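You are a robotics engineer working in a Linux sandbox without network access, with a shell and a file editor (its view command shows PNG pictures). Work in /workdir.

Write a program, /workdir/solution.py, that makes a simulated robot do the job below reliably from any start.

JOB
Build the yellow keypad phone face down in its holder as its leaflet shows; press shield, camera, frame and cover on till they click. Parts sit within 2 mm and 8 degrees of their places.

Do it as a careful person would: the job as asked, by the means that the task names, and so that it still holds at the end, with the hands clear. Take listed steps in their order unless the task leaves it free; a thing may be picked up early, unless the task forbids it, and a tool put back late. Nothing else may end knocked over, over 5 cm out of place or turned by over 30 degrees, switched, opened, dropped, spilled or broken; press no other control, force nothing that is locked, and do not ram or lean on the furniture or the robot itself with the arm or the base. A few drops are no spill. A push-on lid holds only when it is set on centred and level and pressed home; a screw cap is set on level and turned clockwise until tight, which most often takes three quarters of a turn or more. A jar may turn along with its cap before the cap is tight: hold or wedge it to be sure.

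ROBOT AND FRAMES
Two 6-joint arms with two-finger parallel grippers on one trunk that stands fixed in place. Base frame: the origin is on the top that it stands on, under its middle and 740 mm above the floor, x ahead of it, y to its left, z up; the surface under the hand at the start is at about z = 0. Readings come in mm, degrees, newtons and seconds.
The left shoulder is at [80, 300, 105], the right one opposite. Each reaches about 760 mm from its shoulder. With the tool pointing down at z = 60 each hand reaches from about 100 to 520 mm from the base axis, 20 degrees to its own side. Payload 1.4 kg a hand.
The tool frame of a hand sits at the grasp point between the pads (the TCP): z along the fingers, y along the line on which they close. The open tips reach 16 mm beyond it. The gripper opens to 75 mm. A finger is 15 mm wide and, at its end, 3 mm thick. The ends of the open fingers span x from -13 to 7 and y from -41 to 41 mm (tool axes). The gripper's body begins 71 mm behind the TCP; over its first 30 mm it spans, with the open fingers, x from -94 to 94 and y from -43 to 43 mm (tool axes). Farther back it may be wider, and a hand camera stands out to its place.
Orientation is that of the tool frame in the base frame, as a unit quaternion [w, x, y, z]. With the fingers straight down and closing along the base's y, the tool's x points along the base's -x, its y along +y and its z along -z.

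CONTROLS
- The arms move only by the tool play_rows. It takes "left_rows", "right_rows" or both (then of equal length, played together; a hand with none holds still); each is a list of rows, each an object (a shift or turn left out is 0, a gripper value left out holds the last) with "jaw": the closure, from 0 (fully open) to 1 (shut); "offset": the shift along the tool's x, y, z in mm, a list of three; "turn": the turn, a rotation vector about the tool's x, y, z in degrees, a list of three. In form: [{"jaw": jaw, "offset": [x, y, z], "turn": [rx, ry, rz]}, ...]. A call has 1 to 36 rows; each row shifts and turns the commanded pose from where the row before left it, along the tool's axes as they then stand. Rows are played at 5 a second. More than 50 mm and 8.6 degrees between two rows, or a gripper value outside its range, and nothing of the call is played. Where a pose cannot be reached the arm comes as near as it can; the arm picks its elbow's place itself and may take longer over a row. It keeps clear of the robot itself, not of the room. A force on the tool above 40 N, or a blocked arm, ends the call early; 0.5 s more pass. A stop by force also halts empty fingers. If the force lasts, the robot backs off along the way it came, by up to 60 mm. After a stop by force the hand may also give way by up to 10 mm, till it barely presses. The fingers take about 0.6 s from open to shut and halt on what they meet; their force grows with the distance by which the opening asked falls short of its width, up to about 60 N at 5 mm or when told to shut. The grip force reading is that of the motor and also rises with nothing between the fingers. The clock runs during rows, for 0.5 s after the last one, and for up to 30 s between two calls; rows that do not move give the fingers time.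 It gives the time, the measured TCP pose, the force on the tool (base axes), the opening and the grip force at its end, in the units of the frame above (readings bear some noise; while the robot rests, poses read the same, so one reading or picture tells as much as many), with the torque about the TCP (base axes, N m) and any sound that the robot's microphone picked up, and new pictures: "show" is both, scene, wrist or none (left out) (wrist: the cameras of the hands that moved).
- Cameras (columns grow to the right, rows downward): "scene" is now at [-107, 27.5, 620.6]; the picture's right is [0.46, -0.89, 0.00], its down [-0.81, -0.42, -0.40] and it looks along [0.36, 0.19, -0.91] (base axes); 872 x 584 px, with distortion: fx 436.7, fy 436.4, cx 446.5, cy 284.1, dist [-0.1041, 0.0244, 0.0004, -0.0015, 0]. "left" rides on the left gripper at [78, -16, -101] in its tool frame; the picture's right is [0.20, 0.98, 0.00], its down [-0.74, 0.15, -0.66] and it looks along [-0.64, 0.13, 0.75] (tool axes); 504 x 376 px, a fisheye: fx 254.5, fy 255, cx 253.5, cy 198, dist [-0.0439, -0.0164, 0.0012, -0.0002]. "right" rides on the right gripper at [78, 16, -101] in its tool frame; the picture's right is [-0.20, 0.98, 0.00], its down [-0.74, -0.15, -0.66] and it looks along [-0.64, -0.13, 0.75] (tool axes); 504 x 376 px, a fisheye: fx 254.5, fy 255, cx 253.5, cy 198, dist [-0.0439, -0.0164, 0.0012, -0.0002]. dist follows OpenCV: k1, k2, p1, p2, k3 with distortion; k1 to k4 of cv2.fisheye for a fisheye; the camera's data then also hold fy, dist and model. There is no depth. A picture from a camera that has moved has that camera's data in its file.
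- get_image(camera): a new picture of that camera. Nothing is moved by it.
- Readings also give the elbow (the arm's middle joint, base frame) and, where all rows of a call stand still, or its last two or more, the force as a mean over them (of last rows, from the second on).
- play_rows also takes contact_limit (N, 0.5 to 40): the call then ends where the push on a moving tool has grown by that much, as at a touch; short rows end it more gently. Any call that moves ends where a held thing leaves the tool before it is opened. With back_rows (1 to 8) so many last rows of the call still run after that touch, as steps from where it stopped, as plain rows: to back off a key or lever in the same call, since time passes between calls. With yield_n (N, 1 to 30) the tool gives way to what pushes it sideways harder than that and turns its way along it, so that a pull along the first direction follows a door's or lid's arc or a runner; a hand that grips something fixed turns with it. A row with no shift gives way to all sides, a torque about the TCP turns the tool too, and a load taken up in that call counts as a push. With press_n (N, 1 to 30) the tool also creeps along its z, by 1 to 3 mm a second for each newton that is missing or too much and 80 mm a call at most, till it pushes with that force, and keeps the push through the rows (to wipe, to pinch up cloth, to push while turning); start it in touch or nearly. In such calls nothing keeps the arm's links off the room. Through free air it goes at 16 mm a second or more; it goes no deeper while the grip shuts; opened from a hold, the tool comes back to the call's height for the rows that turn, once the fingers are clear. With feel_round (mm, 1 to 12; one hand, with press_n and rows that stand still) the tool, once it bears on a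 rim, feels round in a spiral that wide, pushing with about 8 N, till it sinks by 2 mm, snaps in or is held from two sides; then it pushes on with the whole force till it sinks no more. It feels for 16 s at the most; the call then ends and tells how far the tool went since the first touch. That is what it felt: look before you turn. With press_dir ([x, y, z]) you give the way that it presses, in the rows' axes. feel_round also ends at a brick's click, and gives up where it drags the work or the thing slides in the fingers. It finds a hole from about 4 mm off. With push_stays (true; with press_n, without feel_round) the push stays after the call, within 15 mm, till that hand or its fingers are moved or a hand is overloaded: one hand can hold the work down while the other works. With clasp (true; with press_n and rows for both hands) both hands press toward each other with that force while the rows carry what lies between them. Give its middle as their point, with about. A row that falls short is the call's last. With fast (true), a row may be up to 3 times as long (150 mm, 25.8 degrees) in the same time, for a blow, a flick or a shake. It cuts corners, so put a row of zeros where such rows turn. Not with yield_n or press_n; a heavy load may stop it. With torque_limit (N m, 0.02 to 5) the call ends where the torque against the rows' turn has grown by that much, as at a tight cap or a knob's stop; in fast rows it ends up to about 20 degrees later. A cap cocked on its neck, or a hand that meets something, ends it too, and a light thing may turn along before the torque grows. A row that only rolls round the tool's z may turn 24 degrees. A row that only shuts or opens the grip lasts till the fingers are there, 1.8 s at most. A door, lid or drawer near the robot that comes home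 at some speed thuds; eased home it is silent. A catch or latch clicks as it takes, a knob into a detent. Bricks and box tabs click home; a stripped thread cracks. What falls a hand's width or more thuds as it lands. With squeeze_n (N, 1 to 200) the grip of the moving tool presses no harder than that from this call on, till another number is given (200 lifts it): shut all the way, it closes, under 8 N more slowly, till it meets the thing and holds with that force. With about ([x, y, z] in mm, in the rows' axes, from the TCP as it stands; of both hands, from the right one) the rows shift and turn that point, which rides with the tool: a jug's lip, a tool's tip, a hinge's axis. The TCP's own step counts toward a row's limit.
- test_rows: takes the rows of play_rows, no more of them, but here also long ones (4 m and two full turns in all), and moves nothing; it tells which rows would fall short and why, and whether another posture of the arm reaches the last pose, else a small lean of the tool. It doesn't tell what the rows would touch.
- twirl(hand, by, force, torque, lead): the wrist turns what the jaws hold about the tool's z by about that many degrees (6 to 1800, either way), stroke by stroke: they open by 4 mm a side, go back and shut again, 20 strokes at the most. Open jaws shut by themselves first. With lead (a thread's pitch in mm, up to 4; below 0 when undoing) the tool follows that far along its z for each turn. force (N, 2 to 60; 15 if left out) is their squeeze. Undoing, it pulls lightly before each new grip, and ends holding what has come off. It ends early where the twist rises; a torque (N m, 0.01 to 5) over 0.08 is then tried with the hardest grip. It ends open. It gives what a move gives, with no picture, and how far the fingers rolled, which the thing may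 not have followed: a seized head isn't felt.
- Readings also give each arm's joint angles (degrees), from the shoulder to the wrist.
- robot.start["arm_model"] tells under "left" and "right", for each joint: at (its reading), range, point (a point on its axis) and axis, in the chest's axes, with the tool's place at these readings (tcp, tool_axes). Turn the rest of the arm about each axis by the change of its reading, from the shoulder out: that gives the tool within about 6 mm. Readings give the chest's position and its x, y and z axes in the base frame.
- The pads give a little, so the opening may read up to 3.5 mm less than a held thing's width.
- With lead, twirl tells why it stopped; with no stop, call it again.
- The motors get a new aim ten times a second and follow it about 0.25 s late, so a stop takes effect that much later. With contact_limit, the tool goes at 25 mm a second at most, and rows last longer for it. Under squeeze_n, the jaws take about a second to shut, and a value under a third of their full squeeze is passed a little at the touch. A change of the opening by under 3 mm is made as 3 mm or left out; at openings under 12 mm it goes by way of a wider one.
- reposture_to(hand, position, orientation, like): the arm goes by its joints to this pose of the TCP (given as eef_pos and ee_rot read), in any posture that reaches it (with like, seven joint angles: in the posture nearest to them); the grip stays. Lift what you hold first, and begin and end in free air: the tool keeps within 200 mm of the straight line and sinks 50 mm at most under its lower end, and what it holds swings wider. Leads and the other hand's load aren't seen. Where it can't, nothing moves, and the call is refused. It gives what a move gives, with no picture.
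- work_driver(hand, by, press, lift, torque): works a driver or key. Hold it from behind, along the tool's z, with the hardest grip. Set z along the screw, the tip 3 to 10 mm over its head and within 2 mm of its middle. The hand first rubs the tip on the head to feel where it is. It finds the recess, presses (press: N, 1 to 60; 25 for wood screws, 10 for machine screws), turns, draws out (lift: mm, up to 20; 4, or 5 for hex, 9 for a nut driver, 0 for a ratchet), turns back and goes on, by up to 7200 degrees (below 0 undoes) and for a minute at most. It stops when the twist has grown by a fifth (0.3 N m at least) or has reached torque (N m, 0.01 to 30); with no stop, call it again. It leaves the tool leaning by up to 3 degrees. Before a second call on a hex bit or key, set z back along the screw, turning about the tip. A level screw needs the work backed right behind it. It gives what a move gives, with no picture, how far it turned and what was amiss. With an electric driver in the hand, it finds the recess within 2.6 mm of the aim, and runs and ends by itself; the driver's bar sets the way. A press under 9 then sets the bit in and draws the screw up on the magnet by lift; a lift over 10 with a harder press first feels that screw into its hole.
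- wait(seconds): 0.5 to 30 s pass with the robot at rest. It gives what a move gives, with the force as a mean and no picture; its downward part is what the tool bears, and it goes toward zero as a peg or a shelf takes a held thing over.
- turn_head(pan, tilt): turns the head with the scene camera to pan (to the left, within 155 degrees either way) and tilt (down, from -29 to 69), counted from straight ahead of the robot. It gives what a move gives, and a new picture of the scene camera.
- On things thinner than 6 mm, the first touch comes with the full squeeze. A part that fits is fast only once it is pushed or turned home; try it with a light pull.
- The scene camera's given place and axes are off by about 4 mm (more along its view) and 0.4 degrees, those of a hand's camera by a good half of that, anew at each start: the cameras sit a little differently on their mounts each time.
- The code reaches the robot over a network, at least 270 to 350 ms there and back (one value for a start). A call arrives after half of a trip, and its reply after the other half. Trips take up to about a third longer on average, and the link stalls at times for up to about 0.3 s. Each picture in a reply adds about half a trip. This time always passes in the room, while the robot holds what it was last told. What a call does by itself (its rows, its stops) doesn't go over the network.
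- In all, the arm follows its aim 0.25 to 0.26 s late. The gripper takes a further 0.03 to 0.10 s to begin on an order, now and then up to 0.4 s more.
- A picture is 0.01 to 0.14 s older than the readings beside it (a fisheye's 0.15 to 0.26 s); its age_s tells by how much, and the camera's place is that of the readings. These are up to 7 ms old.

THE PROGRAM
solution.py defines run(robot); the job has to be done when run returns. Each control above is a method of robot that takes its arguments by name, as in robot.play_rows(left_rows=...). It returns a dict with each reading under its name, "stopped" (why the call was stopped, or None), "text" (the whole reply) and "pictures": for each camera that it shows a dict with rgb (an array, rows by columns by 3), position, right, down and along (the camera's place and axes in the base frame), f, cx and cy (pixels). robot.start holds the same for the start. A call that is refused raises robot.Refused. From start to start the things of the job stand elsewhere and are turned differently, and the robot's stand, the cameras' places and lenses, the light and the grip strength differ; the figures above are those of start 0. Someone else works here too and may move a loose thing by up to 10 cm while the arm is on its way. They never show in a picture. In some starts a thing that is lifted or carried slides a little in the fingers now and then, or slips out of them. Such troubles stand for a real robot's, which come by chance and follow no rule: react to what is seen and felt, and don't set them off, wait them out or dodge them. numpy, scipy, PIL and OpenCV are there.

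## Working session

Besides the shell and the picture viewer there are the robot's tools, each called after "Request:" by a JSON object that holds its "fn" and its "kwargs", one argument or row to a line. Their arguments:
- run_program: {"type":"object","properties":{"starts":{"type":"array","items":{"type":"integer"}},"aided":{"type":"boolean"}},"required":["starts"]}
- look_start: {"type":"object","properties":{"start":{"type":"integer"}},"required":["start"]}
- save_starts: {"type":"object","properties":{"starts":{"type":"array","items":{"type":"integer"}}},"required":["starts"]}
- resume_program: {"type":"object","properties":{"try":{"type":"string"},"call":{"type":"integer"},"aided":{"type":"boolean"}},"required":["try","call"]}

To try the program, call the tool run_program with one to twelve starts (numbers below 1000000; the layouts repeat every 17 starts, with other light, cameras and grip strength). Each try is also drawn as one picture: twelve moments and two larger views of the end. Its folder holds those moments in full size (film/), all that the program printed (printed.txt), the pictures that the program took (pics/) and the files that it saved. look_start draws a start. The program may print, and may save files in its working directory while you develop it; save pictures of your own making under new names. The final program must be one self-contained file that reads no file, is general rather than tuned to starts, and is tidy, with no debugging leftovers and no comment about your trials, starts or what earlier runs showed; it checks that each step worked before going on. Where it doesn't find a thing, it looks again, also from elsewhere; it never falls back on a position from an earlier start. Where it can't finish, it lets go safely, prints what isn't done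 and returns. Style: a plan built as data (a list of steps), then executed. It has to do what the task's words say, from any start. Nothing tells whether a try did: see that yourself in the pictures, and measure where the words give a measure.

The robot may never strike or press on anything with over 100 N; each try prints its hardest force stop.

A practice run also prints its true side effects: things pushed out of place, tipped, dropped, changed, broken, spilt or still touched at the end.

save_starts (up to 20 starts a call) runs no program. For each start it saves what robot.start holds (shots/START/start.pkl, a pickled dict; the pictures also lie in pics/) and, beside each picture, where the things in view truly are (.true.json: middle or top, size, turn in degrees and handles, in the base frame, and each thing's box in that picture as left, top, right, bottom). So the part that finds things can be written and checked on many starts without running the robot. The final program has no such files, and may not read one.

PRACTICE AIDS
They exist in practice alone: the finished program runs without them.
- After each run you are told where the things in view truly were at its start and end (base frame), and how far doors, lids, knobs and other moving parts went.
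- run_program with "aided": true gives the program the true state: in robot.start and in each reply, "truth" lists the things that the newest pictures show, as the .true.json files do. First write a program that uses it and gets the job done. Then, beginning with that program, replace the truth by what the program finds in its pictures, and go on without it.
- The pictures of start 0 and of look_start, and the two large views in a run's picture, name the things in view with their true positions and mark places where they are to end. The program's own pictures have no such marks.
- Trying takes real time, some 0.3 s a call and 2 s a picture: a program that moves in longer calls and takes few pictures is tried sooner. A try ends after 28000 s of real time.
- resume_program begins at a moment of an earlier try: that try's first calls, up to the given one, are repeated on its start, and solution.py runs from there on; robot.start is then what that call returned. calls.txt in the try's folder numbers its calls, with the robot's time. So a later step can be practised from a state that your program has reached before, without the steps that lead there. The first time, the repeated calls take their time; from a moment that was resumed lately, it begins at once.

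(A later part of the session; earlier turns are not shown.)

```bash
cd /workdir/dev; cat src/e_things.py src/b_shape.py x_dev.py
```

```text
# ---------------------------------------------------------------- the things of the job
# Each thing's frame has its origin under its middle, x across the phone and y toward the phone's top.
# A colour is red, green and blue of the top and, if given, how bright the sides are beside it.


def shell_look():
    base, yellow, floor, ridge = (172, 135, 35, 0.85), (202, 160, 42, 0.73), 1.8, 3.8
    inner = box(0, 0, 53.5, 131.3, 0, floor, base, 6.4)
    look = ring(inner, box(0, -31.8, 41.2, 43.1, 0, floor, base, 0.01))
    look += ring(box(0, 0, 55.9, 134, 0.5, 4.4, yellow, 7.5), inner) + box(0, -64.6, 16.3, 1.3, floor, 5.1, yellow)
    look += box(0, 21.8, 35.7, 44.5, floor, floor, (24, 23, 19)) + box(0, 55.9, 9.3, 1.8, floor, floor, (113, 77, 9))
    for side in (-1, 1):
        for y in (57.3, -60.3):
            look += disc(18.1 * side, y, 4.4, floor, 5.8, yellow)
            if side * y > 0:
                look += disc(18.1 * side, y, 2.8, 6, 8.6, (157, 137, 82))
        for y in (36.2, -42.0):
            look += box(25.5 * side, y, 0.9, 9.9, floor, 5.9, yellow)
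    for y, width, length, leg in ((55.8, 16, 8, 2.5), (21.1, 42, 52, 6.0), (-31.8, 45, 47, 6.1)):
        look += guides(0, y, width + 1.3, length + 1.1, leg, leg, 0.7, floor, ridge, yellow)
    return look


def board_look():
    gold, black, top, leg = (215, 190, 85), (17, 28, 19), 1.5, 2.5
    look = box(0, 0, 48.0, 125, 0.6, top, (55, 108, 66, 0.8)) + box(7.0, 33.2, 11.8, 9.6, top, 2.5, (44, 50, 40))
    for x, y, width, length in ((-16.0, 53.0, 8, 8), (0, 53.1, 9, 9), (-16.1, 33.1, 7, 15), (1.9, -52.0, 22, 15), (7.0, 33.1, 26, 18)):
        look += guides(x, y, width + 0.8, length + 0.9, leg, leg, 1.1, top, 2.9, black) + box(x, y, 4.2, 4.3, top, top, gold)
    look += guides(0, -9.9, 26.4, 15.9, 4.3, 3.9, 1.4, top, 2.8, (169, 198, 156))
    for x in (-7.1, 0):
        for row in (-1, 0, 1):
            look += box(x, -9.9 + 3.0 * row, 2.2, 1.6, top, top, gold)
    for x, y in ((18.0, 56.8), (-18.1, -60.3)):
        look += disc(x, y, 4.3, top, top, gold) + disc(x, y, 3.5, top, top, (121, 126, 87))
    return look


def frame_look():
    grey, deck, rim, top = (74, 76, 74, 0.8), (61, 63, 59, 0.55), 4.9, 9.1
    look = ring(box(0, 0, 56.4, 134, 0.7, rim, grey, 7.9), box(0, -8.9, 50.0, 60.4, 0, rim, grey, 0.01))
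    look += box(0, 18.0, 50, 7.8, 4, 5.3, deck) + box(0, -35.2, 50, 7.3, 4, 5.2, deck)
    for edge, way in ((21.4, 1), (-38.3, -1)):
        (outline, *rest), = box(0, 0, 51.7, 129.7, rim, top, grey, 5.6)
        cut = outline[:, 1] * way < 0
        outline[cut] = np.c_[np.sign(outline[cut, 0]) * outline[:, 0].max(), np.full(cut.sum(), edge)]
        look.append((outline, *rest))
    look += guides(0, -8.7, 38.9, 57.5, 7.7, 8.3, 1.1, 5, 7.8, deck)
    for column in (-1, 0, 1):
        look += box(9.6 + 3.5 * column, 21.2, 1.6, 1.0, 5.6, 8.6, (224, 198, 84))
    for column in range(-2, 3):
        look += box(1.9 + 4.0 * column, -51.7, 0.6, 10.1, top, top, (31, 33, 31))
    return look + disc(-16.2, 53.9, 6.3, top, top, (220, 220, 175)) + disc(0, 53.9, 7.9, top, top, (69, 69, 65))


def cover_look():
    top = 7.3
    look = box(0, 0, 56.0, 134, 0.6, top, (203, 160, 41, 0.78), 8.0)
    for column in range(-2, 3):
        look += box(2.0 + 4.0 * column, -51.8, 0.4, 9.9, top, top, (24, 18, 8))
    return look + disc(-16.1, 53.6, 6.1, top, top, (210, 208, 175)) + disc(0, 53.6, 7.8, top, top, (22, 22, 19))


def keypad_look():
    rubber, dark, top = (211, 208, 198, 0.5), (30, 30, 26), 5.8
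    look = box(0, 0, 45.1, 46.9, 2.2, top, rubber) + disc(0, 15.8, 11.7, top, top, dark) + disc(0, 15.7, 6.3, top, top, rubber)
    for column, row in itertools.product((-1, 0, 1), range(4)):
        look += disc(12.6 * column, 5.7 - 7.5 * row, 3.9, top, top, dark)
    return look


def display_look():
    top = 4.1
    return (box(0, 0, 41.9, 51.9, 1.8, top, (159, 157, 152, 0.6))
            + box(0, -17.5, 21.8, 17.4, top, top, (195, 105, 35)) + box(0, -10.9, 15.9, 3.5, top, top, (150, 108, 36)))


def shield_look():
    top = 4.5
    look = box(0, 0, 25.8, 17.7, 3.7, top, (162, 162, 158, 1.2))
    for column, row in itertools.product(range(-2, 3), range(-1, 2)):
        look += disc(4.0 * column, 4.0 * row, 1.0, top, top, (19, 16, 8))
    return look


def battery_look():
    ink, top = (172, 207, 166), 5.5
    look = box(0, 0, 37.7, 55.8, 1.2, top, (60, 128, 76, 0.55)) + box(0, 25.8, 38, 4.7, top, top, (26, 26, 21))
    for column in (-1, 0, 1):
        look += box(9.5 + 3.6 * column, 27.0, 2.5, 3.5, top, top, (205, 180, 78))
    return look + box(0, 2.2, 16.4, 2.7, top, top, ink) + box(0, -1.8, 29.3, 2.7, top, top, ink)


def sim_look():
    outline, top = np.array([(25, 15), (-25, 15), (-25, -15), (19.3, -15), (25, -9.4)]) / 2, 1.4
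    return [(outline, 0, top, (200, 196, 180, 0.83))] + box(-7.7, 0, 7.2, 12.6, top, top, (92, 51, 103))


def earpiece_look():
    top = 3.9
    return box(0, 0, 15.8, 7.7, 0.8, top, (70, 94, 148, 0.7)) + box(0, 0, 9.0, 5.4, top, top + 0.4, (195, 195, 184))


def camera_look():
    top = 4.3
    return box(0, 0, 8.7, 8.8, 0.5, top, (44, 41, 36, 0.9)) + disc(0, 0, 4.5, top, top + 0.3, (44, 50, 76))


def motor_look():
    top = 4.9
    return box(0, 0, 6.4, 14.5, 0.9, top, (150, 60, 46, 0.75)) + box(0, 0, 4.1, 8.7, top, top + 0.4, (185, 181, 167))


def lamp_look():
    top = 3.9
    return box(0, 0, 7.8, 7.8, 0.5, top, (179, 175, 155, 0.8)) + disc(0, 0, 5.1, top, top + 0.3, (189, 166, 60, 1))


def speaker_look():
    top, ring_top = 4.5, 5.4
    return (box(0, 0, 21.3, 14.4, 1.0, top, (50, 46, 40, 0.8)) + disc(0, 0, 12.4, top, ring_top, (176, 145, 68))
            + disc(0, 0, 6.9, ring_top, ring_top, (77, 72, 58)))


def holder_look():
    steel, bright = (184, 186, 186, 0.26), (193, 193, 193, 0.46)
    outline = 0, 0, 68.1, 146.3
    look = box(*outline, 0, 22, (47, 61, 76, 1)) + box(*outline, 22, 22, steel) + box(0, 71.3, 17.2, 4.7, 22, 22, (130, 48, 42))
    look += guides(0, 0, 59.3, 136.7, 21.2, 20.9, 2.6, 22, 26.2, bright)
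    for side in (-1, 1):
        look += box(0, 85.2 * side, 23.2, 21.2, 0, 3.6, steel) + disc(0, 86.1 * side, 8.3, 2, 5.8, bright)
    return look


def housing_rack_look():
    look = box(0, 0, 340, 159.5, 0.3, 6, (172, 153, 120, 0.62))
    for side in (-1, 1):
        look += box(0, 44.0 * side, 330.4, 5.9, 6, 13, (195, 175, 138, 0.6))
    return look


def small_rack_look():
    look = box(0, 0, 135.5, 270, 1.0, 6, (172, 153, 120, 0.59))
    for part in PARTS.values():
        if part.rack == SMALL:
            look += box(*part.slot, part.size[0] * 4 / 5, part.size[1] * 4 / 5, 6, RACK_TOP, (154, 138, 109, 0.6))
    return look


def standing_look(look):
    """The look of a part that stands on a side along its x, with its top facing -y."""
    top = max(high for _, _, high, _ in look)
    prisms = []
    for outline, low, high, colour in look:
        width, height = np.ptp(outline, axis=0) * (1 if len(outline) == 4 else 0.9)
        middle = np.ptp(look[0][0][:, 1]) / 2
        prisms += box(0, (top - low - high) / 2, width, high - low, middle - height / 2, middle + height / 2, (*colour[:3], 0.9))
    return prisms[::-1]


@dataclass
class Part:
    size: tuple             # width, length and height of what the fingers take hold of
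    look: list
    tips: tuple             # least and greatest height of the finger ends over its underside when it is held
    grips: str = "x"        # the axes along which the fingers may close to put it in its seat, best first
    rack: str = None        # the rack that has a slot for it
    slot: tuple = None
    host: str = None        # what it goes into
    seat: tuple = None
    depth: float = 1.6      # how far the guides of the seat stand up round it
    play: float = 0.5       # how far it can shift in its seat
    room: float = 75.0      # the most that the fingers may open round it in its seat
    proud: float = 0.0      # how high it sits until it has clicked
    same: int = 360         # the least turn after which it is the same again
    squeeze: float = 20.0
    spots: tuple = ()       # where to press it home


RACK_TOP = 13.0
BIG, SMALL = "housing rack", "small rack"
PARTS = {
    "shell": Part((56, 134, 4.8), shell_look(), (0.5, 2.8), "x", BIG, (129.2, 0.3), "holder", (0, 0, 22), 2.5, play=1.0),
    "earpiece": Part((16, 8, 3.7), earpiece_look(), (0.8, 2.2), "x", SMALL, (42.1, -111.8), "shell", (0, 55.9, 1.6), room=23, same=180),
    "keypad": Part((45, 47, 5.3), keypad_look(), (1.8, 3.6), "y", SMALL, (-35.2, -90.1), "shell", (0, -31.9, 0.2), room=56),
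    "display": Part((42, 52, 3.6), display_look(), (0.0, 1.9), "x", SMALL, (-35.2, -7.9), "shell", (0, 21.1, 1.6), room=45.5),
    "board": Part((48, 125, 1.3), board_look(), (-1.5, -0.2), "x", BIG, (43, 0.3), "shell", (0, -0.1, 6.15), 2.5),
    "camera": Part((9, 9, 3.6), camera_look(), (0.8, 2.1), "x", SMALL, (42.1, -36.8), "board", (0, 53.2, 1.1), room=15, proud=1.1, same=90,
                   spots=((0, 0, 3.9),)),
    "shield": Part((26, 18, 3.6), shield_look(), (0.0, 1.8), "yx", SMALL, (42.1, -76), "board", (7, 33.2, 1.2), proud=1.2, same=180,
                   spots=((0, 0, 3.6),)),
    "motor": Part((7, 15, 4.2), motor_look(), (0.8, 2.4), "xy", SMALL, (42.1, 38.5), "board", (-16, 33.1, 1.1), same=180),
    "lamp": Part((8, 8, 3.5), lamp_look(), (0.6, 1.9), "x", SMALL, (42.1, 0.3), "board", (-16, 53.2, 1.1), room=15, same=90),
    "sim": Part((25, 15, 0.8), sim_look(), (-2.0, -0.6), "yx", SMALL, (42.1, 116.6), "board", (0, -10, 1.1), squeeze=12),
    "speaker": Part((22, 15, 4), speaker_look(), (0.3, 2.2), "yx", SMALL, (42.1, 78.6), "board", (2, -52, 1.1), same=180),
    "frame": Part((56, 134, 5), frame_look(), (0.5, 2.8), "x", BIG, (-43.4, 0.2), "shell", (0, -0.1, 4.3), 2.0, proud=1.0,
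                  spots=((0, 26, 8.9), (0, -44, 8.9))),
    "battery": Part((38, 56, 4.9), battery_look(), (0.3, 2.8), "x", SMALL, (-35.2, 78.6), "frame", (0, -9, 4.9), 3.3),
    "cover": Part((56, 134, 7), cover_look(), (1.0, 4.0), "x", BIG, (-129.4, 0.2), "frame", (0, 0, 5.0), 3.0, proud=1.2,
                  spots=((0, 0, 7), (0, 40, 7), (0, -40, 7))),
}
ON_SIDE = {name: name + " on its side" for name in ("earpiece", "camera", "lamp")}
for plain, standing in ON_SIDE.items():
    width, length, height = PARTS[plain].size
    PARTS[standing] = Part((width, height, length), standing_look(PARTS[plain].look), (length / 2 - 1.5, length / 2 + 0.5))
LOOKS = {name: part.look for name, part in PARTS.items()}
LOOKS.update({"holder": holder_look(), BIG: housing_rack_look(), SMALL: small_rack_look()})
FIXTURES = ("holder", BIG, SMALL)

# A finger's cross-sections: height over its end, near and far edge, inner and outer face.
FINGER_SECTIONS = np.array([(1.8, -6.4, 4.6, 0, 2.6), (4.8, -6.3, 7.5, 0, 3.35), (9.8, -6.2, 12.2, 0.1, 4.3),
                            (17.8, -6.2, 19.6, 0.3, 5.6), (29.8, -6.4, 30, 0.9, 7.8), (43.8, -6.4, 41.5, 1.7, 13.7),
                            (57.8, -6, 52, 2.7, 21), (73.8, -6, 52, 2.7, 27)])
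PALM = np.array([(x, y, z) for x in (10, 45) for y in (-52, 52) for z in (70, 125)], float)


def finger_section(height, width, side):
    """The corners of one finger's cross-section, in the hand's frame."""
    near, far, inner, outer = (np.interp(height, FINGER_SECTIONS[:, 0], column) for column in FINGER_SECTIONS.T[1:])
    corners = np.array([(near, inner), (far, inner), (far, outer), (near, outer)]) + (0, width / 2)
    return (corners * (1, side))[::side]


def fingers_look(width):
    return [(finger_section(height + 0.5, width, side), height, height + 1, (42, 42, 43, 1))
            for side in (-1, 1) for height in FINGER_SECTIONS[0, 0] + np.arange(50)]
# ---------------------------------------------------------------- shapes


def box(x, y, width, length, low, high, colour, radius=0.0):
    """An upright prism over a rectangle, with rounded corners if a radius is given."""
    outline = []
    for quarter, (sx, sy) in enumerate([(1, 1), (-1, 1), (-1, -1), (1, -1)]):
        for angle in np.radians(90 * quarter + np.linspace(0, 90, 5 if radius else 1)):
            outline.append((x + sx * (width / 2 - radius) + radius * np.cos(angle),
                            y + sy * (length / 2 - radius) + radius * np.sin(angle)))
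    return [(np.array(outline), low, high, colour)]


def disc(x, y, diameter, low, high, colour):
    angles = np.linspace(0, 2 * np.pi, 14, endpoint=False)
    return [(np.c_[x + diameter / 2 * np.cos(angles), y + diameter / 2 * np.sin(angles)], low, high, colour)]


def ring(outer, inner):
    """The wall between two outlines that have the same number of corners."""
    (out, low, high, colour), (hole, *_) = outer[0], inner[0]
    return [(np.r_[out, out[:1], hole[:1], hole[::-1]], low, high, colour)]


def guides(x, y, width, length, leg_x, leg_y, thick, low, high, colour):
    """Four corner brackets round a seat."""
    prisms = []
    for sx in (-1, 1):
        for sy in (-1, 1):
            prisms += box(x + sx * (width - leg_x) / 2, y + sy * (length + thick) / 2, leg_x, thick, low, high, colour)
            prisms += box(x + sx * (width + thick) / 2, y + sy * (length - leg_y) / 2, thick, leg_y, low, high, colour)
    return prisms


def moved(prisms, x, y, z, yaw=0.0):
    spin = turn("z", yaw)[:2, :2]
    return [(outline @ spin.T + (x, y), low + z, high + z, colour) for outline, low, high, colour in prisms]


class Shape:
    """Prisms broken into coloured faces, in the order in which a view from above paints them."""

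    def __init__(self, prisms, level=None):
        self.level = np.median([high for _, _, high, _ in prisms]) if level is None else level
        floors = sorted({high for outline, _, high, _ in prisms if np.ptp(outline, axis=0).min() > 20})
        faces = []
        for order, (outline, low, high, colour) in enumerate(prisms):
            top, side = colour[:3], np.multiply(colour[:3], colour[3] if len(colour) > 3 else 0.8)
            faces.append(((high, 1, order), np.c_[outline, np.full(len(outline), high)], top, (0, 0, 1)))
            cuts = [low] + [z for z in floors if low < z < high] + [high] if high > low else []
            for z0, z1 in zip(cuts, cuts[1:]):
                for (ax, ay), (bx, by) in zip(outline.tolist(), np.roll(outline, -1, axis=0).tolist()):
                    corners = [(ax, ay, z0), (bx, by, z0), (bx, by, z1), (ax, ay, z1)]
                    faces.append(((z1, 0, order), corners, side, (by - ay, ax - bx, 0)))
        faces.sort(key=lambda face: face[0])
        self.points = np.concatenate([face[1] for face in faces])
        self.ends = np.cumsum([0] + [len(face[1]) for face in faces])
        self.normals = np.array([face[3] for face in faces], float)
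        self.low, self.high = self.points.min(0), self.points.max(0)
        squares = self.normals ** 2 / ((self.normals ** 2).sum(1, keepdims=True) + 1e-9)
        heights = np.add.reduceat(self.points[:, 2], self.ends[:-1]) / np.diff(self.ends)
        self.inks = (np.c_[[face[2] for face in faces], np.full(len(faces), 255)].tolist(),
                     np.c_[255 * squares[:, :2], 6 * heights].tolist())
# ---- development harness
import pickle, time, traceback, copy
np.set_printoptions(linewidth=220,suppress=True,precision=2)
NAMES={'shell':'front shell','keypad':'rubber keypad','display':'display module','earpiece':'blue earpiece','board':'circuit board','lamp':'torch lamp','motor':'vibration motor','speaker':'ringer speaker','sim':'sim card','battery':'green battery','shield':'shield can','camera':'square camera','frame':'inner frame','cover':'battery cover'}
LOG=[]; TRUTH={}; LINES=[]
def slim(o):
    d={k:v for k,v in o.items() if k!='pictures'}
    d['pictures']={c:dict(p,rgb=cv2.imencode('.png',np.asarray(p['rgb']))[1].tobytes()) for c,p in (o.get('pictures') or {}).items()}
    return d
def say(*a):
    LINES.append('[%d] '%(len(LOG)-1)+' '.join(('%.2f'%x if isinstance(x,float) else str(x)) for x in a))
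class Spy:
    def __init__(s,robot):
        s._r=robot; s.start=robot.start; s.Refused=robot.Refused; LOG.append(('start',{},slim(robot.start))); s._t(robot.start)
    def _t(s,o):
        for t in o.get('truth') or []: TRUTH[t['name']]=t
    def __getattr__(s,n):
        def f(**k):
            o=getattr(s._r,n)(**k); LOG.append((n,k,slim(o))); s._t(o); return o
        return f
OBS=[]
_observe=observe
def observe(world,picture,name,hidden,without=None,*a,**k):
    g=world.pose(name,picture.camera); snap=(dict(world.parents),dict(world.places)); n0=len(LINES)
    f=_observe(world,picture,name,hidden,without,*a,**k)
    if not world.arms: return f
    OBS.append(dict(i=len(LOG)-1,camera=picture.camera,name=name,without=without,guess=g,fit=(f.place,f.information,f.match,f.seen),snap=snap,root=world.pose(root_of(world,name),picture.camera),hidden=None if hidden is None else np.packbits(hidden)))
    if f.seen>0: say('   see',name,'m',f.match,'l',f.likeness,'v',f.seen,'s',float(getattr(f,'surprise',0)),step_of(inv(g)@f.place))
    return f
def finish():
    say('END cpu',time.process_time())
    open('lines.txt','w').write('\n'.join(LINES)+'\n'); pickle.dump((LOG,OBS),open('log.pkl','wb'))
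def tpose(t): return flat(*t['centre'][:2],t['foot_top_z'][0],t['yaw'])
def sounds(o): return [l for l in o['text'].split('\n') if not l.startswith(('left','right','time','chest','head'))]
def err(h,goal): return np.r_[h.place[:3,3]-goal[:3,3],rotvec(h.place[:3,:3]@goal[:3,:3].T)]
def true(name):
    t=TRUTH.get(NAMES.get(name.split()[0]),{}); return [t.get(k) for k in('centre','foot_top_z','yaw','tilt')]
_run=run
def experiment(robot): _run(robot)
def run(real):
    robot=Spy(real)
    try: experiment(robot)
    except Exception: print(traceback.format_exc()[-500:]); say(traceback.format_exc())
    finish()
```

```bash
cd /workdir/dev; cat src/c_vision.py; cat pics.py rp.py w.py
```

```text
# ---------------------------------------------------------------- pictures

OPPONENT = np.array([[0.22, 0.22, 0.22], [0.7, -0.7, 0.0], [0.35, 0.35, -0.7]], np.float32)
FINE = 3        # a model is painted this much finer than it is compared
SOFT = 1.1      # the lens's blur in pixels
CREASE = 0.18    # how much light is lost for each mm that a spot lies under its surroundings
HALO = 4.0      # how far those surroundings reach
RIDGE = 3.0     # how firmly the sides keep their usual brightness
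TRUST = 0.1     # neighbouring cells are far from independent witnesses


class Picture:
    """One picture with its lens; `hidden` marks the pixels that show nothing of the table."""

    def __init__(self, data, camera):
        self.camera = camera
        self.rgb = np.asarray(data["rgb"], np.float32)
        self.read = pose(data["position"], upright([data["right"], data["down"], data["along"]]))
        self.focal = np.array([data["f"], data.get("fy", data["f"])])
        self.centre = np.array([data["cx"], data["cy"]])
        self.dist = np.array(data["dist"], float)
        self.fisheye = data["model"] == "fisheye"
        self.hidden = np.zeros(self.rgb.shape[:2], np.uint8)
        if self.fisheye:
            rows, columns = np.indices(self.hidden.shape)
            self.hidden[np.hypot(columns - self.centre[0], rows - self.centre[1]) > 0.93 * self.focal[0]] = 1

    def project(self, points):
        """Pixels of points given in the camera's frame."""
        k = self.dist
        if self.fisheye:
            radius = np.hypot(points[..., 0], points[..., 1]) + 1e-9
            angle = np.minimum(np.arctan2(radius, points[..., 2]), 1.4)
            a2 = angle * angle
            bent = angle * (1 + a2 * (k[0] + a2 * (k[1] + a2 * (k[2] + a2 * k[3]))))
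            return points[..., :2] * (bent / radius)[..., None] * self.focal + self.centre
        depth = np.maximum(points[..., 2], 1.0)
        x, y = np.clip(points[..., 0] / depth, -1.6, 1.6), np.clip(points[..., 1] / depth, -1.6, 1.6)
        r2 = x * x + y * y
        bent = 1 + r2 * (k[0] + r2 * (k[1] + r2 * k[4]))
        return np.stack([x * bent + 2 * k[2] * x * y + k[3] * (r2 + 2 * x * x),
                         y * bent + k[2] * (r2 + 2 * y * y) + 2 * k[3] * x * y], -1) * self.focal + self.centre

    def outline(self, points):
        """The pixels covered by the convex hull of points given in the camera's frame."""
        hull = cv2.convexHull((points[:, :2] / np.maximum(points[:, 2:], 1.0)).astype(np.float32))[:, 0]
        edge = np.concatenate([np.linspace(a, b, 8, endpoint=False) for a, b in zip(hull, np.roll(hull, -1, 0))])
        pixels = self.project(np.c_[edge, np.ones(len(edge))])
        return cv2.fillPoly(np.zeros_like(self.hidden), [np.round(pixels * 16).astype(np.int32)], 1, shift=4)


@dataclass
class Painting:
    """A model on a sheet; all values are weighted by the share of the cell that it covers."""
    colours: np.ndarray
    cover: np.ndarray
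    sides: np.ndarray       # upright faces that look along x and along y
    heights: np.ndarray


class Sheet:
    """A rectangle of a level plane in some thing's frame, on which picture and model are compared."""

    def __init__(self, low, high, level, cell):
        self.cell, self.level = cell, level
        self.size = (np.ceil((np.subtract(high[:2], low[:2])) / cell / 4) * 4).astype(int)
        self.origin = (np.add(high[:2], low[:2]) - (self.size - 1) * cell) / 2

    def points(self, stride, rim=0):
        """The middles of blocks of cells."""
        x, y = ((np.arange(-rim, n // stride + rim) * stride + (stride - 1) / 2) * self.cell + o
                for n, o in zip(self.size, self.origin))
        return np.stack(np.broadcast_arrays(x[None, :], y[:, None], self.level), -1)

    def sample(self, picture, thing, hidden=None):
        """The picture laid on the sheet and where it is valid; `thing` is in the camera's frame."""
        pixels = picture.project(carry(thing, self.points(4, rim=1))).astype(np.float32)
        pixels = np.ascontiguousarray(cv2.resize(pixels, None, fx=4, fy=4)[4:-4, 4:-4])
        hidden = picture.hidden if hidden is None else picture.hidden | hidden
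        image = cv2.remap(picture.rgb, pixels, None, cv2.INTER_LINEAR, borderMode=cv2.BORDER_REPLICATE)
        valid = cv2.remap(1 - hidden, pixels, None, cv2.INTER_NEAREST)
        return image, valid.astype(np.float32)

    def paint(self, shape, eye, place=None):
        """The shape as seen from the eye."""
        place = np.eye(4) if place is None else place
        points = carry(place, shape.points)
        spots = eye[:2] + (points[:, :2] - eye[:2]) * ((eye[2] - self.level) / np.maximum(eye[2] - points[:, 2:], 5))
        spots = np.round((((spots - self.origin) / self.cell + 0.5) * FINE - 0.5) * 16).astype(np.int32)
        facing = np.einsum("ij,ij->i", shape.normals, carry(inv(place), eye) - shape.points[shape.ends[:-1]]) > 0
        facing &= (np.maximum.reduceat(spots, shape.ends[:-1]) > 0).all(1)
        facing &= (np.minimum.reduceat(spots, shape.ends[:-1]) < self.size * FINE * 16).all(1)
        layers = []
        for inks in shape.inks:
            canvas = np.zeros((self.size[1] * FINE, self.size[0] * FINE, len(inks[0])), np.uint8)
            for face in np.flatnonzero(facing):
                cv2.fillPoly(canvas, [spots[shape.ends[face]:shape.ends[face + 1]]], inks[face], shift=4)
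            layers.append(cv2.resize(canvas, tuple(self.size), interpolation=cv2.INTER_AREA).astype(np.float32))
        cover = layers[0][..., 3] / 255
        return Painting(layers[0][..., :3], cover, layers[1][..., :2] / 255, layers[1][..., 2] / 6 - float(inv(place)[2, 3]) * cover)


def blur(image, sigma):
    return cv2.GaussianBlur(image, (0, 0), sigma, borderType=cv2.BORDER_REPLICATE)


def spread(image, weight, sigma):
    """Local weighted mean of an image."""
    return blur(image * weight[..., None], sigma) / (blur(weight, sigma) + 1e-4)[..., None]


def contrast(image, valid, floor=2.5):
    """Edges of brightness and colour, each scaled to the contrast around it."""
    colours = image @ OPPONENT.T
    band = spread(colours, valid, 0.8) - spread(colours, valid, 3.0)
    energy = blur((band * band).sum(-1) * valid, 3.5) / (blur(valid, 3.5) + 1e-4)
    return band * (valid / np.sqrt(energy + floor * floor))[..., None]


def grain(image, valid, floor=1.5):
    """The way the edges run, whatever their sign: a vector at twice their angle, 1 long where they are clear."""
    gy, gx = np.gradient(spread(image @ OPPONENT.T, valid, 0.6), axis=(0, 1))
    xx, yy, xy = (gx * gx).sum(-1), (gy * gy).sum(-1), (gx * gy).sum(-1)
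    return np.dstack([xx - yy, 2 * xy]) * (~grow(valid < 0.5, 1) / (xx + yy + floor * floor))[..., None]


def outline_grain(cover):
    """The grain of a painting's outline, weighted by its sharpness, and the way that it faces in quarter turns."""
    gy, gx = np.gradient(blur(cover, 0.7))
    return np.dstack([gx * gx - gy * gy, 2 * gx * gy]), np.round(np.arctan2(gy, gx) / np.pi * 2) % 4


def agreement(one, other):
    """Local correlation of two contrast images."""
    return blur((one * other).sum(-1), 3.0) / np.sqrt(
        blur((one * one).sum(-1), 3.0) * blur((other * other).sum(-1), 3.0) + 1e-2)


def grow(mask, cells):
    kernel = cv2.getStructuringElement(cv2.MORPH_ELLIPSE, (2 * cells + 1, 2 * cells + 1))
    return cv2.dilate(mask.astype(np.uint8), kernel).astype(bool)


def lit(colours, inside, image):
    """Colours in the light that the picture shows round each cell."""
    shown, painted = (cv2.blur(layer * inside[..., None], (31, 31)) for layer in (image, colours))
    gain = (shown + 0.05 * shown.mean((0, 1)) + 1e-3) / (painted + 0.05 * painted.mean((0, 1)) + 1e-3)
    mean = gain.mean(-1, keepdims=True)
    return colours * np.clip(gain, mean / 1.15, mean * 1.15)


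def dress(front, back, image, valid, cell, soft):
    """The painted thing in the picture's light before what is behind it, and what is behind it alone."""
    through = 1 - front.cover
    outside = ~grow(front.cover + (back.cover if back else 0) > 0.01, 3) * valid
    mean = (image * outside[..., None]).sum((0, 1)) / (outside.sum() + 1e-3)
    bare = spread(image - mean, outside, 4.0) + mean
    heights = front.heights + (back.heights * through if back else 0)
    shade = np.exp(-CREASE * np.clip(blur(heights, HALO / cell) - heights, 0, 1.5))[..., None]
    if back:
        clear = (back.cover > 0.99) * ~grow(front.cover > 0.01, 1) * valid
        bare = lit(back.colours * shade, clear, image) + bare * (1 - back.cover[..., None])
    colours = lit(front.colours * shade, (front.cover > 0.99) * valid, image)
    model = blur(np.minimum(colours + bare * through[..., None], 255), soft)
    shares = np.dstack([front.cover - front.sides.sum(-1), front.sides]) / (front.cover[..., None] + 1e-3)
    brightness = colours.mean(-1, keepdims=True)
    basis = (blur(brightness * shares, soft) * valid[..., None]).reshape(-1, 3)
    ridge = RIDGE * float(brightness.max() + 1) ** 2 * np.eye(3)
    gains = np.linalg.solve(basis.T @ basis + ridge, basis.T @ (image - model).mean(-1).ravel())
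    colours *= 1 + (shares @ gains.astype(np.float32))[..., None]
    return blur(np.minimum(colours + bare * through[..., None], 255), soft), blur(np.minimum(bare, 255), soft)


def likeness(front, image, valid, soft):
    """How surely an image shows this very painting, by its inner pattern and its outline; 1 at best."""
    whole = (front.cover > 0.99).astype(np.float32)
    inside, painted = whole * valid * (blur(front.cover, soft) >= 0.8), spread(front.colours, whole, soft)
    seen, drawn = ((spread(colours, inside, 0.6) - spread(colours, inside, 3.0)) * inside[..., None]
                   for colours in (image @ OPPONENT.T, painted @ OPPONENT.T))
    light = (image.sum(-1) * inside).sum() / ((painted.sum(-1) * inside).sum() + 1e-3)
    shared, power = (seen * drawn).sum(), (drawn * drawn).sum()
    pattern = shared / np.sqrt((seen * seen).sum() * power + 1e-3) * np.clip(2 * shared / (power * light + 1e-3), 0, 1)
    outline, facing = outline_grain(front.cover)
    support, weight = (grain(image, valid) * outline).sum(-1), np.linalg.norm(outline, axis=-1) * ~grow(valid < 0.5, 1)
    sides = [support[facing == way].sum() / weight[facing == way].sum() for way in range(4)
             if weight[facing == way].sum() > 0.04 * weight.sum()]
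    return float(2 * pattern + support.sum() / (weight.sum() + 1e-6) + min(sides, default=0)) / 4


@dataclass
class Fit:
    place: np.ndarray        # the thing's pose in the camera's frame
    information: np.ndarray  # what the picture told about that pose
    match: float = 0.0       # 1 where picture and model agree fully
    seen: float = 0.0        # the share of the thing's edges that is in view
    likeness: float = 0.0    # how surely it is this thing and no other
    surprise: float = 0.0    # how far it lies from the guess, in standard deviations
    taken: bool = False      # whether the map has accepted it


def fit(picture, shape, guess, doubt, cell, start=None, hidden=None, window=None, backdrop=None, rounds=9):
    """Aligns a shape with the picture.

    `guess` is its pose in the camera's frame and `doubt` the covariance of that guess in its own frame.
    `backdrop` is the shape and pose of what it lies on.
    """
    low, high = (shape.low, shape.high) if window is None else window
    margin = 10 * cell + 0.8 * max(shape.high[2] - shape.level, min(shape.level - shape.low[2], 8))
    sheet = Sheet(np.subtract(low, margin), np.add(high, margin), shape.level, cell)
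    blocks = sheet.points(4).reshape(-1, 3)
    thing, firm = guess if start is None else start, np.linalg.inv(doubt)
    soft = max(0.5, SOFT * np.linalg.norm(carry(thing, blocks.mean(0))) / picture.focal[0] / cell)
    for index in range(rounds):
        eye = inv(thing)[:3, 3]
        if index % 3 == 0:
            front = sheet.paint(shape, eye)
        back = backdrop and sheet.paint(backdrop[0], eye, inv(thing) @ backdrop[1])
        image, valid = sheet.sample(picture, thing, hidden)
        if back:
            ceiling = shape.high[2] + 2 + np.abs((inv(backdrop[1]) @ thing)[2, :2]) @ shape.high[:2]
            valid *= ~grow(back.heights > ceiling, 1)
        model, bare = dress(front, back, image, valid, cell, soft)
        seen, drawn, use = contrast(image, valid), contrast(model, valid), grow(front.cover > 0.01, 3) * ~grow(valid < 0.5, 1)
        weight = use * (0.03 + np.clip(agreement(seen, drawn), 0, 1) ** 2)
        gy, gx = np.gradient(drawn, axis=(0, 1))
        error = drawn - seen
        sums = np.stack([(a * b).sum(-1) * weight for a, b in
                         ((gx, gx), (gx, gy), (gy, gy), (gx, error), (gy, error))], -1).astype(np.float32)
        sums = sums.reshape(sheet.size[1] // 4, 4, sheet.size[0] // 4, 4, 5).sum((1, 3)).reshape(-1, 5)
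        keep = sums[:, 0] + sums[:, 2] > 1e-4
        sums, spots = sums[keep], blocks[keep]
        motion = np.zeros((len(spots), 3, 6))
        motion[:, :, :3] = np.eye(3)
        motion[:, :, 3:] = np.cross(np.eye(3)[None], spots[:, None]).transpose(0, 2, 1) * np.pi / 180
        slant = (spots - eye)[:, :2] / (spots - eye)[:, 2:]
        flow = (motion[:, :2] - slant[..., None] * motion[:, 2:]) / cell
        information = np.einsum("nia,nij,njb->ab", flow, sums[:, [[0, 1], [1, 2]]], flow, optimize=True) * TRUST
        pull = np.einsum("nia,ni->a", flow, sums[:, 3:]) * TRUST
        step = np.linalg.solve(information + firm, 1.3 * pull - firm @ step_of(inv(guess) @ thing))
        thing = thing @ nudge(step)
        if index >= 3 and np.abs(flow @ step).max(initial=0) < 0.06:
            break
    if backdrop:
        bare = contrast(bare, valid)
        seen, drawn = seen - bare, drawn - bare
    power = (drawn * drawn).sum(-1) * use
    match = (agreement(seen, drawn) * power).sum() / (power.sum() + 1e-3)
    edges = np.abs(np.gradient(front.colours, axis=(0, 1))).sum((0, 3)).clip(0, 60)
    share = (valid * edges).sum() / (edges.sum() + 1e-3)
    return Fit(thing, information, float(match), float(share), likeness(front, image, valid, soft) * min(1.0, share / 0.6))


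def search(picture, shape, guess, reach, yaws, cell, hidden=None, count=1, lean=np.eye(4)):
    """Slides and turns a shape, leaning as given, in the plane of a guess; the best (score, pose) pairs, best first."""
    radius = np.hypot(*np.maximum(-shape.low, shape.high)[:2]) + 6 * cell
    field = Sheet(np.full(2, -reach - radius), np.full(2, reach + radius), shape.level, cell)
    image, valid = field.sample(picture, guess, hidden)
    if not valid.any():
        return []
    seen, edges = contrast(image, valid), grain(image, valid)
    energy = (seen * seen).sum(-1) + 0.35
    eye = inv(guess)[:3, 3]
    soft = max(0.4, SOFT * np.linalg.norm(eye) / picture.focal[0] / cell)
    found = []
    for yaw in yaws:
        posture = flat(0, 0, 0, yaw) @ lean
        extent = np.minimum(np.abs(carry(posture, shape.points)).max(0) + 5 * cell, radius)
        patch = Sheet(-extent, extent, shape.level, cell)
        front = patch.paint(shape, eye, posture)
        inside, outline = (front.cover > 0.99).astype(np.float32), outline_grain(front.cover)[0]
        drawn = contrast(spread(front.colours, inside, soft), inside)
        power = (drawn * drawn).sum(-1) + 1e-6
        level = np.maximum(cv2.matchTemplate(energy, power / power.sum(), cv2.TM_CCORR), 0.35)
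        scores = 0.55 * cv2.matchTemplate(seen, drawn / power.sum(), cv2.TM_CCORR) / np.sqrt(level)
        scores += 0.45 * cv2.matchTemplate(edges, outline / (np.linalg.norm(outline, axis=-1).sum() + 1e-6), cv2.TM_CCORR)
        rows, columns = np.indices(scores.shape)
        x, y = columns * cell + field.origin[0] - patch.origin[0], rows * cell + field.origin[1] - patch.origin[1]
        scores[np.maximum(np.abs(x), np.abs(y)) > reach] = -1
        for _ in range(count):
            best = np.unravel_index(scores.argmax(), scores.shape)
            found.append((float(scores[best]), guess @ pose((x[best], y[best], 0)) @ posture))
            scores[np.hypot(x - x[best], y - y[best]) < radius / 2] = -1
    distinct = []
    for score, thing in sorted(found, key=lambda pair: -pair[0]):
        if all(np.linalg.norm(thing[:3, 3] - other[:3, 3]) > radius / 2 for _, other in distinct):
            distinct.append((score, thing))
    return distinct[:count]
import sys
from w import *
def load(run): return pickle.load(open('/workdir/runs/%s/log.pkl'%run,'rb'))
def sheet(run,calls,cols=3,crop=(110,60,400,330),scale=1.5):
    LOG,_=load(run); ims=[]
    for i in calls:
        for c,p in LOG[i][2]['pictures'].items():
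            im=unslim(p)['rgb']
            if c!='scene' and crop: im=im[crop[1]:crop[3],crop[0]:crop[2]]
            im=cv2.resize(im,None,fx=scale,fy=scale,interpolation=cv2.INTER_CUBIC); cv2.putText(im,'%d %s'%(i,c),(5,18),0,0.6,(255,0,0),2); ims.append(im)
    save(tile(ims,cols))
def obs(run,name):
    LOG,OBS=load(run); out=[]
    for o in OBS:
        if o['name']==name and o['camera']!='scene' and o['camera'].split()[0] in LOG[o['i']][2]['pictures']:
            p=Picture(unslim(LOG[o['i']][2]['pictures'][o['camera'].split()[0]]),o['camera'])
            o['p']=p; o['hid']=np.unpackbits(o['hidden'])[:p.hidden.size].reshape(p.hidden.shape); o['run']=run; out.append(o)
    return out
# replay of the run-008 survey pictures into a map
import os; os.environ['OMP_NUM_THREADS']=os.environ['OPENBLAS_NUM_THREADS']='1'
from w import *
cv2.setNumThreads(1)
def say(*a): pass
import w; w.say=say
def build(s):
    L,st,T=pickle.load(open(f'/workdir/runs/008_start{s}/log.pkl','rb')); B=Bench(Fake(unslim_reply(st))); W=B.world
    for h in B.hands: observe_fingers(W,h)
    sc=[Picture(unslim(l['o']['pictures']['scene']),'scene') for l in L if l['tag']=='scene']; p=sc[0]
    W.put('scene',None,p.read,doubt_of(4,4,5,.4,.4,.4))
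    for name in('holder','housing rack','small rack'): W.put(name,None,flat(340,0,0,-90),doubt_of(10,10,.2,.05,.05,4))
    for n,part in PARTS.items():
        if n not in('display','shield','lamp'): W.put(n,part.rack,flat(*part.slot,RACK_TOP),doubt_of(.4,.4,.1,.2,.2,.7))
    for name in('holder','housing rack','small rack'):
        r=search(p,Shape(assemble(W,name)),W.pose(name,'scene'),420,np.arange(-24,25,4) if name!='holder' else [-4,0,4],3.0,count=2)
        t=W.pose('scene')@r[0][1]; W.put(name,None,flat(*t[:2,3],0,yaw_of(t)),doubt_of(10,10,.2,.05,.05,3)); observe(W,p,name,p.hidden,least=0.35)
    out=[]
    for l in L:
        if 'pictures' not in l['o'] or not l['o']['pictures']: continue
        if l['tag']=='scene':
            p=Picture(unslim(l['o']['pictures']['scene']),'scene'); W.put('scene',None,p.read,doubt_of(4,4,5,.4,.4,.4)); hid=p.hidden; p.fingers=0*hid
        else:
            h=B.hands[l['side']=='right']; h.note(unslim_reply(l['o'])); p=h.picture(); hid=grow(p.fingers,2).astype(np.uint8)
        if l['tag'] not in('scene','survey','display module','shield can','torch lamp'): continue
        for r in('holder','housing rack','small rack'): observe(W,p,r,hid)
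        tr={t['name']:t for t in l['o'].get('truth') or []}
        import copy
        out.append(dict(tag=l['tag'],pic=l['o']['pictures'][l['side']],camera=p.camera,fingers=np.packbits(p.fingers),hidden=np.packbits(p.hidden),cam=W.pose(p.camera),snap=(dict(W.parents),dict(W.places)),truth=tr,hand=None if l['tag']=='scene' else h.place))
    pickle.dump(out,open(f'db/survey{s}.pkl','wb'))
if __name__=='__main__':
    for s in S8: t=time.time(); build(s); print(s,time.time()-t,flush=True)
# loads the final-style sources for offline work
import glob, pickle, time, json, os
for f in sorted(glob.glob('/workdir/dev/src/*.py')): exec(compile(open(f).read(),f,'exec'))
from cam import tile, save
np.set_printoptions(linewidth=200,suppress=True,precision=2)
def unslim(p): return dict(p,rgb=cv2.imdecode(np.frombuffer(p['rgb'],np.uint8),1)) if isinstance(p['rgb'],bytes) else p
def unslim_reply(o): return dict(o,pictures={c:unslim(p) for c,p in (o.get('pictures') or {}).items()})
def tpose(t): return flat(*t['centre'][:2],t['foot_top_z'][0],t['yaw'])
S8=[0,1,2,3,4,5,6,8,10,12,13,14]
NAMES={'shell':'front shell','keypad':'rubber keypad','display':'display module','earpiece':'blue earpiece','board':'circuit board','lamp':'torch lamp','motor':'vibration motor','speaker':'ringer speaker','sim':'sim card','battery':'green battery','shield':'shield can','camera':'square camera','frame':'inner frame','cover':'battery cover'}
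def show(p,shape,T,cell=0.5,window=None,hidden=None):
    lo,hi=window or (shape.low-8,shape.high+8)
    sh=Sheet(np.array(lo),np.array(hi),shape.level,cell); im,val=sh.sample(p,T,hidden); c,cv=sh.paint(shape,inv(T)[:3,3])
    return np.hstack([(im*(0.4+0.8*val[...,None]))[::-1],dress(c,cv,im,val,0.45/cell)[::-1]*1.2])
class Fake:
    def __init__(s,start): s.start=start
```

```bash
cd /workdir/dev; cat x_fr.py fr.py d2.py ls_truth.py; ls; ls ../runs | tr '\n' ' '; nproc; free -g
```

```text
def experiment(robot):
    B=Bench(robot); h=B.hands[1]; B.park(B.hands[0]); R=[]
    def go(tag,rows,**k):
        h.note(robot.play_rows(right_rows=rows,**k)); R.append((tag,h.angles.copy(),h.reply['right_contact_force'],h.reply['right_wrist_torque'],h.reply['text']))
    for p in((379,-12,55),(300,-150,55)):
        h.drive(h.stance(hand_pose(p,h.bearing(np.array(p)),0))); t='%d '%p[0]
        for n in range(8): go(t+'zero',[{},{},{}])
        for n in range(16): go(t+'z.02',[{'offset':[0,0,0.02*(-1)**n]},{},{}])
        for n in range(16): go(t+'z.3',[{'offset':[0,0,0.3*(-1)**n]},{},{}])
        for n in range(16): go(t+'rz.1',[{'turn':[0,0,0.1*(-1)**n]},{},{}])
        for n in range(16): go(t+'z.3 lim',[{'offset':[0,0,0.3*(-1)**n]},{},{}],contact_limit=30)
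        for n in range(16): go(t+'z.3x4',[{'offset':[0,0,0.3*(-1)**n]}]*4+[{},{}])
    pickle.dump(R,open('fr.pkl','wb'))
import pickle,numpy as np,glob
R=pickle.load(open(sorted(glob.glob('../runs/*/fr.pkl'))[-1],'rb'))
f=lambda v,k=100:' '.join('%4d'%round(k*x) for x in v)
for t in dict.fromkeys(r[0] for r in R):
    E=[r for r in R if r[0]==t]; c=[r for r in R if r[0][:3]==t[:3]][0][1]; print(t)
    for k in(1,2,3): print(' j%d '%k,f([r[1][k]-c[k] for r in E]))
    b=np.radians(c[0]); F=np.array([r[2] for r in E])
    print(' Fr ',f(F[:,0]*np.cos(b)+F[:,1]*np.sin(b),10)); print(' Ft ',f(-F[:,0]*np.sin(b)+F[:,1]*np.cos(b),10)); print(' Fz ',f(F[:,2],10))
print(R[10][4][-300:])
from pics import *
run,a,b=sys.argv[1],int(sys.argv[2]),int(sys.argv[3])
LOG,OBS=load(run); st=LOG[0][2]
for side in('left','right'):
    ch=Chain(st,side); cmd=ch.hand(ch.rest-SAG)@inv(HAND); ang=ch.rest; aim=ang-SAG
    for i,(n,k,o) in enumerate(LOG[:b+1]):
        rows=k.get(side+'_rows')
        if n!='play_rows' or not rows: continue
        aims=[]
        for r in rows:
            cmd=cmd@nudge(np.r_[r.get('offset',[0,0,0]),r.get('turn',[0,0,0])]); 
            if i>=a-1: 
                aim=ch.solve(cmd@HAND,aim if i>=a else np.array(o[side+'_joint angles'])[ch.joints]); aims.append(aim)
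        new=np.array(o[side+'_joint angles'])[ch.joints]
        if i>=a: print(i,side[0],len(rows),'moved',new-ang,'edge-was',aims[max(-2,-len(aims))]-ang,'end-new',aims[-1]-new,np.array(o[side+'_eef_pos']),o[side+'_contact_force'],o[side+'_width'])
        ang=new
        if o['stopped'] or 'out of reach' in o['text']: cmd=ch.hand(new-SAG)@inv(HAND)
from w import *
T={}
for s in range(17):
    T[s]={}
    for f in glob.glob(f'/workdir/shots/{s}/**/*.true.json',recursive=True):
        d=json.load(open(f)); d=d if isinstance(d,list) else d.get('things',d)
        for t in d: T[s].setdefault(t['name'],t)
for s in S8:
    for e in pickle.load(open(f'db/survey{s}.pkl','rb')):
        for n,t in e['truth'].items(): T[s].setdefault(n,t)
pickle.dump(T,open('db/truth.pkl','wb'))
for s in T:
    print(s,' | '.join('%s %s z%s y%d t%d'%(n,np.round(t['centre'][:2]).astype(int),np.array(t['foot_top_z']).astype(int),t['yaw'],t['tilt']) for n in('display','shield','lamp','shell','keypad') for t in [T[s].get(NAMES[n])] if t))
print(sorted({n for s in T for n in T[s]}))
print(T[0]['shield can'])
aligned.pkl
an1.py
an2.py
an3.py
b1.log
base.py
bundle.py
cam.py
coll.py
d1.py
d2.py
d3.py
d4.py
d5.py
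data.py
db
e_things_bundle.py
e_things_prebundle.py
ed.py
f0.py
f1.py
f2.py
f3.py
f4.py
f5.py
f6.py
fingers.pkl
fr.py
g1.py
g2.py
g3.py
g4.py
g5.py
g6.py
glob_t.py
gn.py
head.py
k1.py
k2.py
k3.py
k4.py
k5.py
k6.py
kin.py
l1.py
l2.py
l3.py
l4.py
ls_truth.py
m0.py
m1.py
m2.py
m3.py
mk.sh
mont.py
mos.py
norm.py
obs.pkl
old_chain.py
old_shape.py
old_vision.py
p1.log
par.py
pics.py
pl.py
plot.py
pm.py
pm_1hrack.pkl
pm_2srack.pkl
pm_3holder.pkl
pm_4display.pkl
pm_4lamp.pkl
pm_4shield.pkl
r1.py
r2.py
reach.py
rp.py
s1.py
slips.py
src
src_017
src_018
t.py
t1.log
t1.py
t2.log
tu.py
tune.py
v.py
w.py
x_collect.py
x_dev.py
x_fr.py
x_one.py
x_self.py
x_setup.py
x_touch.py
x_two.py
002_start1 003_start1 004_start10 005_start13 006_start7 007_start0 007_start1 007_start3 008_start0 008_start1 008_start10 008_start12 008_start13 008_start14 008_start2 008_start3 008_start4 008_start5 008_start6 008_start8 009_start0 010_start0 010_start9 011_start0 011_start3 012_start10 012_start3 012_start9 013_start0 013_start3 013_start7 013_start9 014_start0 014_start3 014_start9 015_start13 015_start3 015_start7 015_start9 016_start0 016_start13 016_start3 016_start7 016_start9 017_start0 017_start11 017_start12 017_start3 017_start7 017_start9 018_start0 018_start1 018_start3 019_start0 019_start1 019_start10 019_start14 019_start2 019_start3 019_start4 019_start5 019_start6 019_start7 019_start8 019_start9 020_start0 020_start1 020_start14 020_start2 020_start8 021_start1 022_start1 023_start1 2
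               total        used        free      shared  buff/cache   available
Mem:               3           0           3           0           0           3
Swap:              0           0           0
```

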